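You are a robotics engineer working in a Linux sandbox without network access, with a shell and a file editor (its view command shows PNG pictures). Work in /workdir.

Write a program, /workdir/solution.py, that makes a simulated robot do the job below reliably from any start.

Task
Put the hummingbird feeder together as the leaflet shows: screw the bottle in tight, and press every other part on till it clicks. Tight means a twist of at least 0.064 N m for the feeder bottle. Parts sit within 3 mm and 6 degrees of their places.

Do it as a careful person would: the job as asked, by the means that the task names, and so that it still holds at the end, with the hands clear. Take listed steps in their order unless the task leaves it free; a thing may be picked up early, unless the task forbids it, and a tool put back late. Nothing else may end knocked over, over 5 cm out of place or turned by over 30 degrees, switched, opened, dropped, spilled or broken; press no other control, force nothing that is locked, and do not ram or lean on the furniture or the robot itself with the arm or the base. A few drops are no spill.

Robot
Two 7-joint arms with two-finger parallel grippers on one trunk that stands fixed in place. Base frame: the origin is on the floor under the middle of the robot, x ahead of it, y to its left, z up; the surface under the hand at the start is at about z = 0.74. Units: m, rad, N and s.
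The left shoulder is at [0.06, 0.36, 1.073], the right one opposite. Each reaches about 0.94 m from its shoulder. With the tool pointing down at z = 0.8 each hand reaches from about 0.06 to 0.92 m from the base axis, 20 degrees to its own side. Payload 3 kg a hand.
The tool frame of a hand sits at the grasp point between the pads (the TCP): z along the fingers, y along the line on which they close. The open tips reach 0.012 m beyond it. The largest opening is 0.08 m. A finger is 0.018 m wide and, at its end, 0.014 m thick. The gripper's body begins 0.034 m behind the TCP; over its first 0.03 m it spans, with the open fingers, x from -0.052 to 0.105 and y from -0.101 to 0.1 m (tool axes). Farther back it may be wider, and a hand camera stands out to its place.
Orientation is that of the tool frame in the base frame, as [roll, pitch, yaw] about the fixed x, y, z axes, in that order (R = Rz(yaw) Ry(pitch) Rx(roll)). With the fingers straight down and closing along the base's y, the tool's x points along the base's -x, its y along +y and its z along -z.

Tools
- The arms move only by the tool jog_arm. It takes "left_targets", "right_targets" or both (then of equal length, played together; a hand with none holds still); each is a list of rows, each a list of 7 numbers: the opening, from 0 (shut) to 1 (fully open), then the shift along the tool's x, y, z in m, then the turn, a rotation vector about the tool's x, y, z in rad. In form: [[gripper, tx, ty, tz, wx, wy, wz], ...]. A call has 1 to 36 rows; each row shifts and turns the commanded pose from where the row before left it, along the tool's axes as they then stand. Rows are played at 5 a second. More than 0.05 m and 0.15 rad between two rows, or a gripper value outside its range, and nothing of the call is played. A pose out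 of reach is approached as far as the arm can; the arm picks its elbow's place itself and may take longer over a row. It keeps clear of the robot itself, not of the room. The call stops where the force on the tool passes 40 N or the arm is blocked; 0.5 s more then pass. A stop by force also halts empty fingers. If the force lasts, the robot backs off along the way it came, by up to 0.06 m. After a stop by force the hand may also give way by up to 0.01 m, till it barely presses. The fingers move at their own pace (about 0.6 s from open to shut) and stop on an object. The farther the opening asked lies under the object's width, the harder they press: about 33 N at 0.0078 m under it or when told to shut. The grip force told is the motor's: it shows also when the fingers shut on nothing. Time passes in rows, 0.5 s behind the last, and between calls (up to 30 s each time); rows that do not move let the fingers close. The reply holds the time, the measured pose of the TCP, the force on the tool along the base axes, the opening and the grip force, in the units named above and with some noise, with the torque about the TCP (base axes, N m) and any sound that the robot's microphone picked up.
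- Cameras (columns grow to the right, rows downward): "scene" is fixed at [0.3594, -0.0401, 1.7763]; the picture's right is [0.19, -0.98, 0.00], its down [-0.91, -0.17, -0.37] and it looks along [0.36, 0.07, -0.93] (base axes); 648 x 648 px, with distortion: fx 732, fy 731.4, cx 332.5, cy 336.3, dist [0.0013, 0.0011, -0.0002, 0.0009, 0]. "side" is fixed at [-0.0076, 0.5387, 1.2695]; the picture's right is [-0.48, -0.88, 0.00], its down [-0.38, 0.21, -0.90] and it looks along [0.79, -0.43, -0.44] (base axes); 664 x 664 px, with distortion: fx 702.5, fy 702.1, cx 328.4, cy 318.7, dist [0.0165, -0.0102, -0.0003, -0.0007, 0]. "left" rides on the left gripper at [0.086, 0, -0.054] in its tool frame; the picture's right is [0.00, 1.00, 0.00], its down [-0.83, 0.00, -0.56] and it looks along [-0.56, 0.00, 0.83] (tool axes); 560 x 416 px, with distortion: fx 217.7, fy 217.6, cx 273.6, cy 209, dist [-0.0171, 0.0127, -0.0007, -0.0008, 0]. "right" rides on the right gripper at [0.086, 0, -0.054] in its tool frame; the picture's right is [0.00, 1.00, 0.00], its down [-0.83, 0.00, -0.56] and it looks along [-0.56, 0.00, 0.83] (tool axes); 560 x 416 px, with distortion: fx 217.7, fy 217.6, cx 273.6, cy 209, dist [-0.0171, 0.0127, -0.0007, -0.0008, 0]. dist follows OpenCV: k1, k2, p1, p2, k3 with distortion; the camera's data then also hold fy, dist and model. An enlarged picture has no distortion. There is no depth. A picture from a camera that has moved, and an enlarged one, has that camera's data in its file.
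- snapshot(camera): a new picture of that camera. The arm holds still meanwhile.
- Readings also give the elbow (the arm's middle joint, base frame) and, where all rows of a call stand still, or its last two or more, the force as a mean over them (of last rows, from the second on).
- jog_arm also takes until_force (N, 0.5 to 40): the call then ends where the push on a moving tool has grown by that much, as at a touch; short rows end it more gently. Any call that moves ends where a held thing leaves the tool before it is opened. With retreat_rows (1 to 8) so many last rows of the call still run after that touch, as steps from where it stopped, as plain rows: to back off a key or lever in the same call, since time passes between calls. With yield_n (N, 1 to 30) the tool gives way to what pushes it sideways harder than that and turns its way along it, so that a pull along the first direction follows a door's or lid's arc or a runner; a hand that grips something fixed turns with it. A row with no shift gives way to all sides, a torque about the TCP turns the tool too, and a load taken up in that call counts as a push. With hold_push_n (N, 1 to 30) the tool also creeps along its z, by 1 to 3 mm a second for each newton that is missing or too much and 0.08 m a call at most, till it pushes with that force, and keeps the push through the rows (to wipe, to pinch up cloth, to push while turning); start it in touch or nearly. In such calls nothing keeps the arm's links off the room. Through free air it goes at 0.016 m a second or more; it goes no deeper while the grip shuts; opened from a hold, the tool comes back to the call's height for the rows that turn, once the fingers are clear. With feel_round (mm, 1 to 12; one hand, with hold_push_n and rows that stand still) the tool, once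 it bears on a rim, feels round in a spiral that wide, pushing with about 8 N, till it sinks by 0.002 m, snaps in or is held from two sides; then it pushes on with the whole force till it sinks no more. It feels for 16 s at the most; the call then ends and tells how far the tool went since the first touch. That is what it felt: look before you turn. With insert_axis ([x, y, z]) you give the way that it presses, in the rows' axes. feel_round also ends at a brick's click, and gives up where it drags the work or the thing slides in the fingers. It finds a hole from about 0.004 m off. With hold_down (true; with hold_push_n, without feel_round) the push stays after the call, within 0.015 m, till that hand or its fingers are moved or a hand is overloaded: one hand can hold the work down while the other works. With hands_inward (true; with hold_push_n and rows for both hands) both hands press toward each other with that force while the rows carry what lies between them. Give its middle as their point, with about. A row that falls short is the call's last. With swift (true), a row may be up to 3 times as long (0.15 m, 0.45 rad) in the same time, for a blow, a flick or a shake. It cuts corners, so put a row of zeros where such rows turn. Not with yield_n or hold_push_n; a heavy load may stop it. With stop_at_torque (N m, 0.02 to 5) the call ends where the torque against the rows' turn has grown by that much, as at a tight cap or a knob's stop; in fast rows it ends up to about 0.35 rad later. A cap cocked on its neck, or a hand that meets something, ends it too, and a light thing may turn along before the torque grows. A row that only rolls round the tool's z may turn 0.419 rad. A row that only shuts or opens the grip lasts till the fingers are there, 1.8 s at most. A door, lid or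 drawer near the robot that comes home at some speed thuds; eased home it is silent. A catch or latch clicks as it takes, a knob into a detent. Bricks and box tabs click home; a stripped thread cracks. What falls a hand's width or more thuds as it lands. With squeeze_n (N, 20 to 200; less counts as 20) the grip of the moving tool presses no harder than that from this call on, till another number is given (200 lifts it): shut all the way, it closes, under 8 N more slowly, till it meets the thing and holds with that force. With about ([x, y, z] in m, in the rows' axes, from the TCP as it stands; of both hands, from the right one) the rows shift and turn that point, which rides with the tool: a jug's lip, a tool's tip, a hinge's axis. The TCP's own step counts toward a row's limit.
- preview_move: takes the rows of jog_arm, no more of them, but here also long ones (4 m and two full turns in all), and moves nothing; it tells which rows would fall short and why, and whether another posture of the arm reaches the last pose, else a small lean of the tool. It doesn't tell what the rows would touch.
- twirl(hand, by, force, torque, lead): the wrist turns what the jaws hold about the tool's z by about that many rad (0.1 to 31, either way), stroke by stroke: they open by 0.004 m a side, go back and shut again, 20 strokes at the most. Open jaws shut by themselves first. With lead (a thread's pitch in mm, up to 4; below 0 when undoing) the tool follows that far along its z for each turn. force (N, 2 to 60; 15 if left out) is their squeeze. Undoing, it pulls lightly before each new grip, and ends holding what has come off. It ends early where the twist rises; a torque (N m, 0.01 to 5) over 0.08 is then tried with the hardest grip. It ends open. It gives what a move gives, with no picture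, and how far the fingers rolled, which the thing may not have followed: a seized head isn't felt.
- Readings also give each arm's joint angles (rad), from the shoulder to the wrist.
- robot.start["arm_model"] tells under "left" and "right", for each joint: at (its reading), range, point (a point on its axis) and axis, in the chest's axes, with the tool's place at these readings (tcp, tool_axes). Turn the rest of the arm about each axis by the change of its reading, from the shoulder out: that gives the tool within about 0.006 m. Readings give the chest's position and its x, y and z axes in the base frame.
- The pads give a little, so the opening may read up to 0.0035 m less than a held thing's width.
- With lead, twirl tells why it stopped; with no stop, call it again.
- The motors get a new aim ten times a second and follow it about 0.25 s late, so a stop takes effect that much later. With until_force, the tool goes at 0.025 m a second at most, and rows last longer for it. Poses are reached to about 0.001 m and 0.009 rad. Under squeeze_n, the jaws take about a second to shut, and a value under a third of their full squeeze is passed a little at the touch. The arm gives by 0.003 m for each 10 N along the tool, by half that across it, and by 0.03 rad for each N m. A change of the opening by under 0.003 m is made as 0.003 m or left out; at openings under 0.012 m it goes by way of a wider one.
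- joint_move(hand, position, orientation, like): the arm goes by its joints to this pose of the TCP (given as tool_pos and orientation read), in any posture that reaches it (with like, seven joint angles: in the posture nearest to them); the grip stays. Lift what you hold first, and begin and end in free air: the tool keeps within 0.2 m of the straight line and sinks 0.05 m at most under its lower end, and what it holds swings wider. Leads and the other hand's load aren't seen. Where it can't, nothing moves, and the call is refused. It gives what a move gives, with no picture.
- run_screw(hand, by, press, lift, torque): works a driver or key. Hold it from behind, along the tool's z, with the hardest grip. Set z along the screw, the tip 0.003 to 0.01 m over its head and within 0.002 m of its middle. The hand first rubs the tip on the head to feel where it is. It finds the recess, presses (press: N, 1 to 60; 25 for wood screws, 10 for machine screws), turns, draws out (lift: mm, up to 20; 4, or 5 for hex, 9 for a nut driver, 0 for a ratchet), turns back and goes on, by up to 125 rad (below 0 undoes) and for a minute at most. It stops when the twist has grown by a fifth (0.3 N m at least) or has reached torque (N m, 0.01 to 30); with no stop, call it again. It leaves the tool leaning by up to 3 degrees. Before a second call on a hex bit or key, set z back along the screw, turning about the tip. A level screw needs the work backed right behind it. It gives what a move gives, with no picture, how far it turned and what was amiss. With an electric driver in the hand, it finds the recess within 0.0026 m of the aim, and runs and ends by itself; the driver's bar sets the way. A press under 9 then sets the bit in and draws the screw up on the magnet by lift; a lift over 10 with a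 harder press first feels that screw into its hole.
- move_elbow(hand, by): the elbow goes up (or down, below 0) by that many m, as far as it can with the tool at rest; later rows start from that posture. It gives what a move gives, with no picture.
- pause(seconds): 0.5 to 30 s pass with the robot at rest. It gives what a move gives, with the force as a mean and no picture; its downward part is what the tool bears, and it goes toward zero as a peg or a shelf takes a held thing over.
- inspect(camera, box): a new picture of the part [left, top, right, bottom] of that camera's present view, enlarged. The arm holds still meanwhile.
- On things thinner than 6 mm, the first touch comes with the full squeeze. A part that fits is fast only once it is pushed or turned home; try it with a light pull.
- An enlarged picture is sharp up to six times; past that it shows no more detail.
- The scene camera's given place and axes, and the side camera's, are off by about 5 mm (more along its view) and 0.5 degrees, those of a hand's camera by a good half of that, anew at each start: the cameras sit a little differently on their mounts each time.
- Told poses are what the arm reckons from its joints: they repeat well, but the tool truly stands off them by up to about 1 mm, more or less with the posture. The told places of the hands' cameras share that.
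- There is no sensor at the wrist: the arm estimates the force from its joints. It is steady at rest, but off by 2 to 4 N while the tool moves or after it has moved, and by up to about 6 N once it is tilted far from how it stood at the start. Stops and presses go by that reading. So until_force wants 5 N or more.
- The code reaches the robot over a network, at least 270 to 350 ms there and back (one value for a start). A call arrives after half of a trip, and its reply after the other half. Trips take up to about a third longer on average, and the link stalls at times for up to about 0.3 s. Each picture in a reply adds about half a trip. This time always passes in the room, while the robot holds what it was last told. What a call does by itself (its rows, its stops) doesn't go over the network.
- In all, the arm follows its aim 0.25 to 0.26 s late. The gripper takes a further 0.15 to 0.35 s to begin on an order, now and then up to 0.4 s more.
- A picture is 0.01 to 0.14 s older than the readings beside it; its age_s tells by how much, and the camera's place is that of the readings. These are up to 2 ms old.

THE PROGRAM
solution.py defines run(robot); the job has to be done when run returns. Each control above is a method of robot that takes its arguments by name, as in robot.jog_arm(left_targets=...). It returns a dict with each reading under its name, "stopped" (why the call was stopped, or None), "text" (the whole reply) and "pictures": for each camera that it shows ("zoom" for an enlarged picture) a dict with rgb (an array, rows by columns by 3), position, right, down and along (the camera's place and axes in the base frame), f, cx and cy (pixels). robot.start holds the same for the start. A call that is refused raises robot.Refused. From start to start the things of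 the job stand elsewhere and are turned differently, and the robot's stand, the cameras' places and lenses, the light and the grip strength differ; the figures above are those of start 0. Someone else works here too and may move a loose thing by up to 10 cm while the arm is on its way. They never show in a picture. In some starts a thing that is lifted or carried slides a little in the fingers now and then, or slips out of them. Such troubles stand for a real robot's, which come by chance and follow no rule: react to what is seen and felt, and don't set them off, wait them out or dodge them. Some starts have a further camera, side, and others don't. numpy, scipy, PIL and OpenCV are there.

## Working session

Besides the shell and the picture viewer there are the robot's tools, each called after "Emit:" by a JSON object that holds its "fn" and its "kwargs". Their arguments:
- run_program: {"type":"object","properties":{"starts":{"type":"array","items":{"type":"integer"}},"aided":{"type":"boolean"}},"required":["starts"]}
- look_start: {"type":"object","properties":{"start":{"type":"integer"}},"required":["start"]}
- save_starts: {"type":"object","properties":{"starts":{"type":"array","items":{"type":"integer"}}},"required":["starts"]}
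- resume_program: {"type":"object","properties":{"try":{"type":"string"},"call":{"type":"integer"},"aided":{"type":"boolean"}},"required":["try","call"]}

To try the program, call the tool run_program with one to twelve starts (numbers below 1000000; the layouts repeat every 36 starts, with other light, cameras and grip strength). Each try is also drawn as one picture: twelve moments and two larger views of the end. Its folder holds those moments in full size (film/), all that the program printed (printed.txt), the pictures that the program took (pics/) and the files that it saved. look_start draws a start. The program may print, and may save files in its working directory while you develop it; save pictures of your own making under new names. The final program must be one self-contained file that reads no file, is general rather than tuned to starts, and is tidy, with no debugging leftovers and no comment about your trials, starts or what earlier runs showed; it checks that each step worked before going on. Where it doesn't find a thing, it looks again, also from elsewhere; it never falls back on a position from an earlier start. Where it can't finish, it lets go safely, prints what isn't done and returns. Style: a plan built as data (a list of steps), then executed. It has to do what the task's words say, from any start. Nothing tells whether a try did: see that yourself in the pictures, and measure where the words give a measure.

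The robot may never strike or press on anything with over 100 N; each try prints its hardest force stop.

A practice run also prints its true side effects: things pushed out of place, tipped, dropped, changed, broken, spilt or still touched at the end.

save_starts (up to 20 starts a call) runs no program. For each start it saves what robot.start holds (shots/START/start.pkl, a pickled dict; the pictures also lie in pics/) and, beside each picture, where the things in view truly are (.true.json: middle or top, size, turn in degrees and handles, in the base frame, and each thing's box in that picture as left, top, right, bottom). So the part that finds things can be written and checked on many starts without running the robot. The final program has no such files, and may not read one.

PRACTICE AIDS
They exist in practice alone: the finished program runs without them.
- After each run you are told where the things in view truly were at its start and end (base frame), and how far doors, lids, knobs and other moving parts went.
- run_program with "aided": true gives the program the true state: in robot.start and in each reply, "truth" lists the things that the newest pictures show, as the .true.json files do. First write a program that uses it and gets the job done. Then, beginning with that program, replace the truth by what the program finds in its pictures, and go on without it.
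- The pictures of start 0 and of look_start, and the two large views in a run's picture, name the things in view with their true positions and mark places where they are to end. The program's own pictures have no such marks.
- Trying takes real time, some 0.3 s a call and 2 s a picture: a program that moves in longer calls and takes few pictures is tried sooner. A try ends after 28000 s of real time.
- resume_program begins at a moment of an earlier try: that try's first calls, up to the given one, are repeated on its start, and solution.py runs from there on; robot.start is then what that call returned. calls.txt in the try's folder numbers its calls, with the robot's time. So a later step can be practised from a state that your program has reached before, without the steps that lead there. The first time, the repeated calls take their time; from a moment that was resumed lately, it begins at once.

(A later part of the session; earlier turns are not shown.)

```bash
    """Where a part belongs in the dish's frame, and how far over that it begins to enter."""
    kind: Kind
    place: tuple
    entry: float

    def poses(self, dish):
        """The part's poses that look alike."""
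        turns = np.arange(12) * np.pi / 6 if self.kind is BOTTLE else np.arange(self.kind.fold) * self.kind.period
        return np.array([dish.pose @ pose(self.place, (0, 0, turn)) for turn in turns])


COVER_SEAT = Seat(COVER, (0, 0, 0.017), 0.025)
FLOWER_SEATS = [Seat(FLOWER, tuple(polar(SEAT_RADIUS, k * QUARTER, 0.027)), 0.01) for k in range(4)]
GUARD_SEATS = [Seat(GUARD, tuple(polar(SEAT_RADIUS, k * QUARTER, 0.0385)), 0.008) for k in range(4)]
BOTTLE_SEAT = Seat(BOTTLE, (0, 0, 0.026), 0.016)
CAP_SEAT = Seat(CAP, (0, 0, 0.1675), 0.012)
PRESSES = (10, 18, 25, 30)


class Job(Hands):

    # step 1: the dish goes where the arms can work on it

    def choose_site(self):
        bench, dish = self.bench, self.find(DISH)[0]
        peg = self.find(PEG)[0]
        spots = np.vstack((dish.xy, GRID[::4, ::4][bench.margin[::4, ::4] > 0.095]))
        reach = np.array([length(spots - arm.shoulder[:2]) for arm in self.arms])
        main = reach[self.arms.index(self.near(peg.xy, np.inf)[0])]
        away = length(spots - dish.xy)
        costs = 4 * away + 0.5 * (away > 0) + 10 * np.maximum(main - 0.68, 0)
        costs += 20 * np.maximum(0.12 - bench.margin[cells(spots)], 0)
        costs[(main > EASY_REACH) | (main < 0.42) | (length(spots - peg.xy) < 0.165) & (away > 0)] = np.inf
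        for thing in bench.things:
            if thing.kind not in (DISH, PEG):
                costs += (1 + (thing.kind is BOTTLE)) * (self.gap_to_dish(thing, spots) < 0.012) * (away > 0)
                within = [length(thing.xy - arm.shoulder[:2]) < PLUMB_REACH for arm in self.arms]
                costs += 1.0 * any(within) * ~np.any(reach[within] <= EASY_REACH, 0)
        return spots[np.argmin(costs)]

    @staticmethod
    def gap_to_dish(thing, spots):
        corners = np.vstack(thing.pieces())[::4, :2]
        return length(spots[..., None, :] - corners).min(-1) - DISH.radius

    def place_dish(self):
        dish = self.find(DISH)[0]
        self.calibrate(self.near(self.find(PEG)[0].xy, np.inf)[0])
        self.bench.site = site = self.choose_site()
        if length(site - dish.xy) < 0.005:
            return
        for thing in list(self.bench.things):
            if thing in self.bench.things and thing.kind not in (DISH, PEG) and self.gap_to_dish(thing, site) < 0.012:
                self.shift(thing)
        arm = self.can_grip(dish, self.near(site, EASY_REACH))
        if arm is None:
            raise Setback('the dish is out of reach')
        self.pick(arm, dish)
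        self.put_down(arm, np.array([upright(site, dish.yaw + k * np.pi / 6) for k in range(12)]), np.zeros(12))

    # steps 2 to 4 and 6: parts that are pressed on

    def workers(self):
        return self.near(self.find(DISH)[0].xy, EASY_REACH + 0.015)

    def ready(self, kind):
        """A loose part of this kind and an arm that can take it, fingers straight down, to the dish."""
        for _ in range(3):
            things = self.find(kind)
            for thing in things:
                arm = self.can_grip(thing, self.workers(), lean=0)
                if arm:
                    return arm, thing
            self.shift(things[0])
        raise Setback(f'the {kind.name} could not be brought within reach')

    def bring_over(self, arm, seat, costs=0):
        """Carries the load to just over its seat, by a fresh look at both, and returns the tool's pose when seated."""
        dish = self.find(DISH)[0]
        for _ in range(3):
            tools, risk = self.holds(arm, seat.poses(dish))
            choice = self.easiest(arm, tools, risk + (costs(tools) if costs else 0))
            if choice is None:
                raise Setback(f'the seat of the {seat.kind.name} is out of reach')
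            self.travel(arm, shifted(tools[choice], (seat.entry + 0.03) * UP))
            view = arm.look()
            self.check_load(arm, view)
            self.identify(arm, dish, view)
            goal = seat.poses(dish)[choice] @ np.linalg.inv(arm.load.pose)
            if length(goal[:2, 3] - arm.tool[:2, 3]) < 0.015:
                break
        if slant(goal) < np.pi - 0.35:
            raise Setback(f'the {seat.kind.name} has tipped in the fingers')
        arm.move(shifted(goal, (seat.entry + 0.012) * UP), step=0.01, until_force=10)
        arm.move(shifted(goal, (seat.entry + 0.003) * UP), step=0.005, until_force=10)
        return goal

    def press_on(self, seat):
        arm, thing = self.ready(seat.kind)
        self.pick(arm, thing, lean=0)
        goal = self.bring_over(arm, seat)
        arm.clicked = False
        arm.touch(goal)
        for force in PRESSES:
            if not arm.clicked:
                arm.jog(rest=6, hold_push_n=force)
            if not arm.clicked and force == PRESSES[0] and arm.tool[2, 3] - goal[2, 3] > 0.005:
                arm.jog(rest=6, hold_push_n=12, feel_round=4)
        if not arm.clicked:
            arm.jog(arm.rows([shifted(arm.tool, -0.006 * UP)], 0.001), rest=2, until_force=8)
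        if not arm.clicked:
            raise Setback(f'the {seat.kind.name} did not click')
        self.bench.fitted.append(Thing(seat.kind, pose(seat.place)))
        self.let_go(arm, 0.06)
        self.confirm(arm, seat)

    def confirm(self, arm, seat):
        view, dish = arm.look(), self.find(DISH)[0]
        self.identify(arm, dish, view)
        expected = Thing(seat.kind, dish.pose @ pose(seat.place))
        frame, support = fit([view], expected, (0.0005, 0.0005, 0.003, 0.01, 0.01, 0.2))
        frame = turn_to_marks(view, seat.kind, frame)
        print('confirm', seat.kind.name, round(support, 2), (np.linalg.inv(expected.pose) @ frame)[:3, 3].round(4),
              np.degrees(wrap(Thing(seat.kind, frame).yaw - dish.yaw, seat.kind.period)).round(1))

    # step 5: the bottle

    def ready_cap(self):
        cap = self.find(CAP)[0]
        if self.handy(cap.pose[None])[0] > 1.5 or not self.can_grip(cap, self.workers(), lean=0):
            self.shift(cap)

    def stand_bottle(self):
        """Stands the bottle on the draining peg, neck down, so that it can be gripped from above."""
        peg = self.find(PEG)[0]
        arm = self.near(peg.xy, np.inf)[0]
        for _ in range(2):
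            bottle = self.find(BOTTLE)[0]
            if self.can_grip(bottle, [arm], tools=upending_grips(bottle.pose)):
                break
            self.shift(bottle)
        bottle = self.find(BOTTLE)[0]
        self.inspect(arm, peg)
        self.pick(arm, bottle, options=lambda thing: upending_grips(thing.pose))
        frames = np.array([upright(peg.xy, yaw, TABLE + ON_PEG) for yaw in np.radians(np.arange(0, 360, 15))])
        tools, risk = self.holds(arm, frames)
        aslant = np.abs(np.abs(wrap(hand_yaw(tools) - arm.bearing(peg.xy))) - 0.6)
        choice = self.easiest(arm, tools, risk + aslant, 14)
        if choice is None:
            raise Setback('the bottle cannot be brought over the draining peg')
        self.travel(arm, shifted(tools[choice], 0.05 * UP))
        self.check_load(arm, arm.look())
        goal = frames[choice] @ np.linalg.inv(arm.load.pose)
        arm.move(shifted(goal, 0.04 * UP), step=0.01)
        arm.move(shifted(goal, 0.032 * UP), step=0.01)
        over = arm.touch(goal)
        if over is None or over > 0.008:
            raise Setback('the bottle did not slide over the draining peg')
        self.bench.things.append(Thing(BOTTLE, frames[choice], 0.003, 9))
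        arm.load = None
        arm.set_fingers(WIDEST)
        arm.move(arm.tool @ pose((0, 0, -0.06)), step=0.015)

    def turn_bottle(self, arm, angle, push, **options):
        """Turns the bottle clockwise about the dish's axis, pressing down; returns how far the hand went."""
        axis, before = upright(self.find(DISH)[0].xy), arm.spin(arm.tool)
        count = int(angle / 0.11) + 1
        step = np.linalg.inv(arm.tool) @ axis @ pose(turn=(0, 0, -angle / count)) @ np.linalg.inv(axis) @ arm.tool
        arm.jog([(*step[:3, 3], *Rotation.from_matrix(step[:3, :3]).as_rotvec())] * count, hold_push_n=push, **options)
        return before - arm.spin(arm.tool)

    def start_bottle(self):
        """Takes the bottle off the peg, sets its neck in the dish and turns till the thread holds it."""
        bottle = self.find(BOTTLE)[0]
        arm = self.near(bottle.xy, np.inf)[0]
        self.pick(arm, bottle, lean=0.25)
        goal = self.bring_over(arm, BOTTLE_SEAT, lambda tools: np.abs(arm.spin(tools) - 1.9))
        over = arm.touch(goal)
        print('bottle over', over)
        if over is not None and over > 0.012:
            arm.jog(rest=6, hold_push_n=8, feel_round=5)
        if over is None or arm.tool[2, 3] - goal[2, 3] > 0.012:
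            raise Setback('the neck of the bottle did not go into the dish')
        arm.load = None
        self.bench.fitted.append(Thing(BOTTLE, pose(BOTTLE_SEAT.place)))
        self.turned = self.turn_bottle(arm, arm.spin(arm.tool) + 2.2, 6)

    def tighten_bottle(self):
        """Screws the bottle down till the dish, pressed on the table, turns with it."""
        dish = self.find(DISH)[0]
        arm = self.workers()[0] if self.workers()[-1].opening else self.workers()[-1]
        for _ in range(30):
            if arm.opening or arm.spin(arm.tool) < -1.6:
                arm.set_fingers(WIDEST)
                self.identify(arm, dish, arm.look())
                height = TABLE + BOTTLE_SEAT.place[2] + BOTTLE.ledge + 0.012 + 0.008 * max(1 - self.turned / 13, 0)
                grip = hand_pose((*dish.xy, height), arm.bearing(dish.xy) + 2.2 - arm.side * np.pi / 4)
                arm.move(shifted(grip, 0.004 * UP))
                arm.move(grip)
                arm.set_fingers(0)
            before = dish.yaw
            angle = np.clip(12 - self.turned, 0.6, arm.spin(arm.tool) + 2.25)
            self.turned += self.turn_bottle(arm, angle, 6 if angle > 0.6 else 12)
            self.identify(arm, dish, arm.look())
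            print('turned', round(self.turned, 2), 'dish', round(dish.yaw - before, 3), arm.tool[:3, 3], arm.push)
            if angle <= 0.6 and before - dish.yaw > 0.15:
                arm.set_fingers(WIDEST)
                self.let_go(arm, 0.07)
                return self.confirm(arm, BOTTLE_SEAT)
        raise Setback('the bottle did not get tight')

    def clear_hands(self):
        for arm in self.arms:
            self.park(arm)

    def recover(self):
        """Gets the hands empty and out of touch."""
        for arm in self.arms:
            if arm.load:
                arm.move(shifted(arm.tool, 0.035 * UP), step=0.01)
                self.put_aside(arm)
            elif arm.tool[2, 3] < 0.98:
                self.let_go(arm)


def make_plan():
    """The steps in the leaflet's order: what each is for, the method that does it, and its arguments."""
    return [
        ('find the parts', Job.survey),
        ('set the dish where both hands can work', Job.place_dish),
        ('press the cover on', Job.press_on, COVER_SEAT),
        *((f'press flower {n} on', Job.press_on, seat) for n, seat in enumerate(FLOWER_SEATS, 1)),
        *((f'press bee guard {n} on', Job.press_on, seat) for n, seat in enumerate(GUARD_SEATS, 1)),
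        ('lay the hanger cap ready', Job.ready_cap),
        ('stand the bottle on the draining peg', Job.stand_bottle),
        ('set the bottle into the dish', Job.start_bottle),
        ('screw the bottle tight', Job.tighten_bottle),
        ('press the hanger cap on', Job.press_on, CAP_SEAT),
        ('take the hands away', Job.clear_hands),
    ]


def attempt(job, purpose, action, *arguments, tries=4):
    for _ in range(tries):
        try:
            action(job, *arguments)
            print(f'done: {purpose}')
            return True
        except (Setback, job.refusal) as setback:
            print(f'setback ({purpose}): {setback}')
            for _ in range(3):
                try:
                    job.recover()
                    break
                except (Setback, job.refusal) as further:
                    print(f'setback (freeing the hands): {further}')
    return False


def run(robot):
    job, plan = Job(robot), make_plan()
    job.refusal = robot.Refused
    for index, step in enumerate(plan):
        if not attempt(job, *step):
            attempt(job, *plan[-1])
            print('not done: ' + '; '.join(purpose for purpose, *_ in plan[index:-1]))
            return
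    print('the feeder is together')
E
cat > dev/trace.py <<'E'


# ---- development tracing (not part of the final program)
import time as _time, traceback as _tb, pickle as _pk
np.set_printoptions(precision=4, suppress=True, linewidth=200)
_NAME={'dish':'nectar dish','cover':'feeder cover','flower':'feeder flower','bee guard':'bee guard','hanger cap':'hanger cap','draining peg':'draining peg','bottle':'feeder bottle'}
_S={'t':0,'n':0,'truth':None,'views':[]}
def _log(*a): print(f"[{_S['t']:.0f}s #{_S['n']}]",*a)
class _Robot:
    def __init__(s,r): s._r=r; s.start=r.start; s.Refused=r.Refused
    def __getattr__(s,k):
        f=getattr(s._r,k)
        def g(**kw):
            _S['n']+=1; r=f(**kw); _S['t']=r.get('time',_S['t']); _S['r']=r
            if r.get('truth') and r.get('pictures'): _S['truth']=r['truth']
            extra=[l for l in r['text'].split('\n') if not l.startswith(('left_','right_','chest','time','left joints','right joints','stopped'))]
            if k=='preview_move':
                if 'every row is in reach' not in r['text']: _log('   preview',r['text'][:230].replace('\n',' '))
            elif k=='jog_arm':
                h='left' if 'left_targets' in kw else 'right'; o={a:b for a,b in kw.items() if 'targets' not in a}
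                if r['stopped'] or extra or 'hold_push_n' in o: _log('   jog',h,o,r[h+'_tool_pos'],'f',r[h+'_ft_force'],'tz',r[h+'_wrist_torque'][2],'gap',r[h+'_finger_gap'],(r['stopped'] or '')[:100],extra or '')
            return r
        return g
def _true(kind,xy):
    c=[t for t in _S['truth'] or [] if t['name']==_NAME[kind.name]]
    if not c: return ''
    t=min(c,key=lambda t:length(np.array(t['centre'][:2])-xy)); return f"err={((xy-t['centre'][:2])*1e3).round(1)} z={t['foot_top_z']} tilt={t['tilt']}"
def _wrap(cls,name,before=None,after=None):
    f=getattr(cls,name)
    def g(self,*a,**k):
        if before: before(self,*a,**k)
        r=f(self,*a,**k)
        if after: after(self,r,*a,**k)
        return r
    setattr(cls,name,g)
_fit0=fit
def fit(*a,**k):
    r=_fit0(*a,**k); _S['sup']=round(float(r[1]),2)
    if k.get('held'): _log('   heldfit',_S['sup'])
    return r
def _look(self,v):
    r=_S['r']; pic=dict(r['pictures'][self.name]); pic['rgb']=cv2.imencode('.png',pic['rgb'])[1] if KEEP else None
    _S['views'].append(dict(n=_S['n'],hand=self.name,pic=pic,tool=self.tool,gap=self.gap,mount=self.eye.mount.copy(),table=self.eye.table,truth=r.get('truth'),load=(self.load.kind.name,self.load.pose.copy()) if self.load else None))
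KEEP=False
_wrap(Arm,'look',after=_look)
_wrap(Hands,'identify',after=lambda s,r,arm,t,v:_log('  saw',t.kind.name,t.xy,f'yaw {np.degrees(t.yaw):.1f}',_S['sup'],_true(t.kind,t.xy)))
_wrap(Hands,'pick',before=lambda s,arm,t,*a,**k:_log(' pick',arm.name,t.kind.name,t.xy),after=lambda s,r,arm,t,*a,**k:_log('  holds',arm.gap,'at',arm.load.pose[:3,3]*1e3,f'lean {np.degrees(np.pi-slant(arm.tool)):.0f} spin {arm.spin(arm.tool):.2f}'))
def _cl0(s,arm,v): _S['lp']=arm.load.pose.copy()
def _cl1(s,r,arm,v):
    d=arm.load.pose@np.linalg.inv(_S['lp']); _log('  in hand: shift',((arm.load.pose-_S['lp'])[:3,3]*1e3).round(1),'turn',np.degrees(Rotation.from_matrix(d[:3,:3]).as_rotvec()).round(1),_true(arm.load.kind,arm.load.moved(arm.tool).xy))
_wrap(Hands,'check_load',_cl0,_cl1)
_wrap(Hands,'put_down',after=lambda s,r,arm,*a:_log(' put',s.bench.things[-1].kind.name,s.bench.things[-1].xy))
_wrap(Arm,'touch',before=lambda s,goal,**k:_log('  touch from',((s.tool-goal)[:3,3]*1e3).round(1)),after=lambda s,r,goal,**k:_log('  touched at',((s.tool-goal)[:3,3]*1e3).round(1)))
def _sv(s,r):
    for t in s.bench.things: _log('  ',t.kind.name,t.xy.round(3),t.sightings)
    b=s.bench; im=np.dstack([np.clip(b.margin*2000,0,255),np.clip((b.backdrop-TABLE)*800,0,255),(relief(b.things)>0)*255]).astype(np.uint8)[::-1,::-1]; cv2.imwrite('map.png',im)
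_wrap(Hands,'survey',after=_sv)
_wrap(Hands,'search',before=lambda s,k,*a:_log(' search',[x.name for x in s.bench.missing(k)]))
_wrap(Job,'choose_site',after=lambda s,r:_log(' site',r,'dish',s.bench.all(DISH)[0].xy))
_run0=run
def run(robot):
    t0=_time.time()
    try: _run0(_Robot(robot))
    except Exception: print(_tb.format_exc())
    _log('end; real',round(_time.time()-t0)); _pk.dump(_S['views'],open('views.pkl','wb'))
E
cat > build.sh <<'E'
#!/bin/bash
cd /workdir; cat src/*.py > solution.py; [ "$1" = dev ] && cat dev/trace.py >> solution.py; python3 -m pyflakes solution.py 2>/dev/null; python3 -c "import solution"; wc -l solution.py
E
chmod +x build.sh; ./build.sh dev
```

```text
1442 solution.py
```

Emit:
{"fn": "run_program", "kwargs": {"starts": [1], "aided": true}}

```text
start 1: the program ran to its end; ended at 7 s after 3 calls; force stops 0; side effects: none; picture: runs/013_start1/film.png
truly, at the start (base frame, m): nectar dish middle [0.738, 0.075, 0.761], turned -89.0 degrees; feeder cover middle [0.746, 0.402, 0.752], turned 110.0 degrees; feeder flower middle [0.583, -0.05, 0.749], turned 123.0 degrees; bee guard middle [0.526, 0.114, 0.748], turned 0.0 degrees; feeder flower middle [0.563, 0.074, 0.749], turned 89.0 degrees; bee guard middle [0.631, -0.227, 0.748], turned 99.0 degrees; feeder flower middle [0.585, 0.279, 0.749], turned -15.0 degrees; bee guard middle [0.729, -0.078, 0.748], turned -42.0 degrees; feeder flower middle [0.564, 0.475, 0.749], turned 120.0 degrees; bee guard middle [0.572, -0.182, 0.748], turned 35.0 degrees; feeder bottle middle [0.702, -0.345, 0.768], turned 116.0 degrees; hanger cap middle [0.626, -0.283, 0.76], turned -146.0 degrees; draining peg middle [0.772, -0.179, 0.761], turned -90.0 degrees
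truly, at the end (base frame, m): nectar dish middle [0.738, 0.075, 0.761], turned -89.0 degrees; feeder cover middle [0.746, 0.402, 0.752], turned 110.0 degrees; feeder flower middle [0.583, -0.05, 0.749], turned 123.0 degrees; bee guard middle [0.526, 0.114, 0.748], turned 0.0 degrees; feeder flower middle [0.563, 0.074, 0.749], turned 89.0 degrees; bee guard middle [0.631, -0.227, 0.748], turned 99.0 degrees; feeder flower middle [0.585, 0.279, 0.749], turned -15.0 degrees; bee guard middle [0.729, -0.078, 0.748], turned -42.0 degrees; feeder flower middle [0.564, 0.475, 0.749], turned 120.0 degrees; bee guard middle [0.572, -0.182, 0.748], turned 35.0 degrees; feeder bottle middle [0.702, -0.345, 0.768], turned 116.0 degrees; hanger cap middle [0.626, -0.283, 0.76], turned -146.0 degrees; garden door middle [-0.01, -0.634, 0.916], turned to 0.0 degrees (shut 0.0, open 85.0); draining peg middle [0.772, -0.179, 0.761], turned -90.0 degrees
truly, parts that move: garden door turns from 0 (shut) to 85 (open) degrees: 0 at the start, 0 to 0 on the way, 0 at the end
Traceback (most recent call last):
  File "solution.py", line 1440, in run
    try: _run0(_Robot(robot))
         ~~~~~^^^^^^^^^^^^^^^
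  File "solution.py", line 1373, in run
    if not attempt(job, *step):
           ~~~~~~~^^^^^^^^^^^^
  File "solution.py", line 1355, in attempt
    action(job, *arguments)
    ~~~~~~^^^^^^^^^^^^^^^^^
  File "solution.py", line 1409, in g
    r=f(self,*a,**k)
  File "solution.py", line 889, in survey
    sights.append(Sight(arm.look()))
                        ~~~~~~~~^^
  File "solution.py", line 1409, in g
    r=f(self,*a,**k)
  File "solution.py", line 673, in look
    reply = self.read(self.robot.snapshot(camera=self.name))
  File "solution.py", line 594, in read
    turn = Rotation.from_euler('xyz', reply[f'{self.name}_orientation']).as_rotvec()
                                      ~~~~~^^^^^^^^^^^^^^^^^^^^^^^^^^^^
KeyError: 'left_orientation'

[6s #3] end; real 4
```

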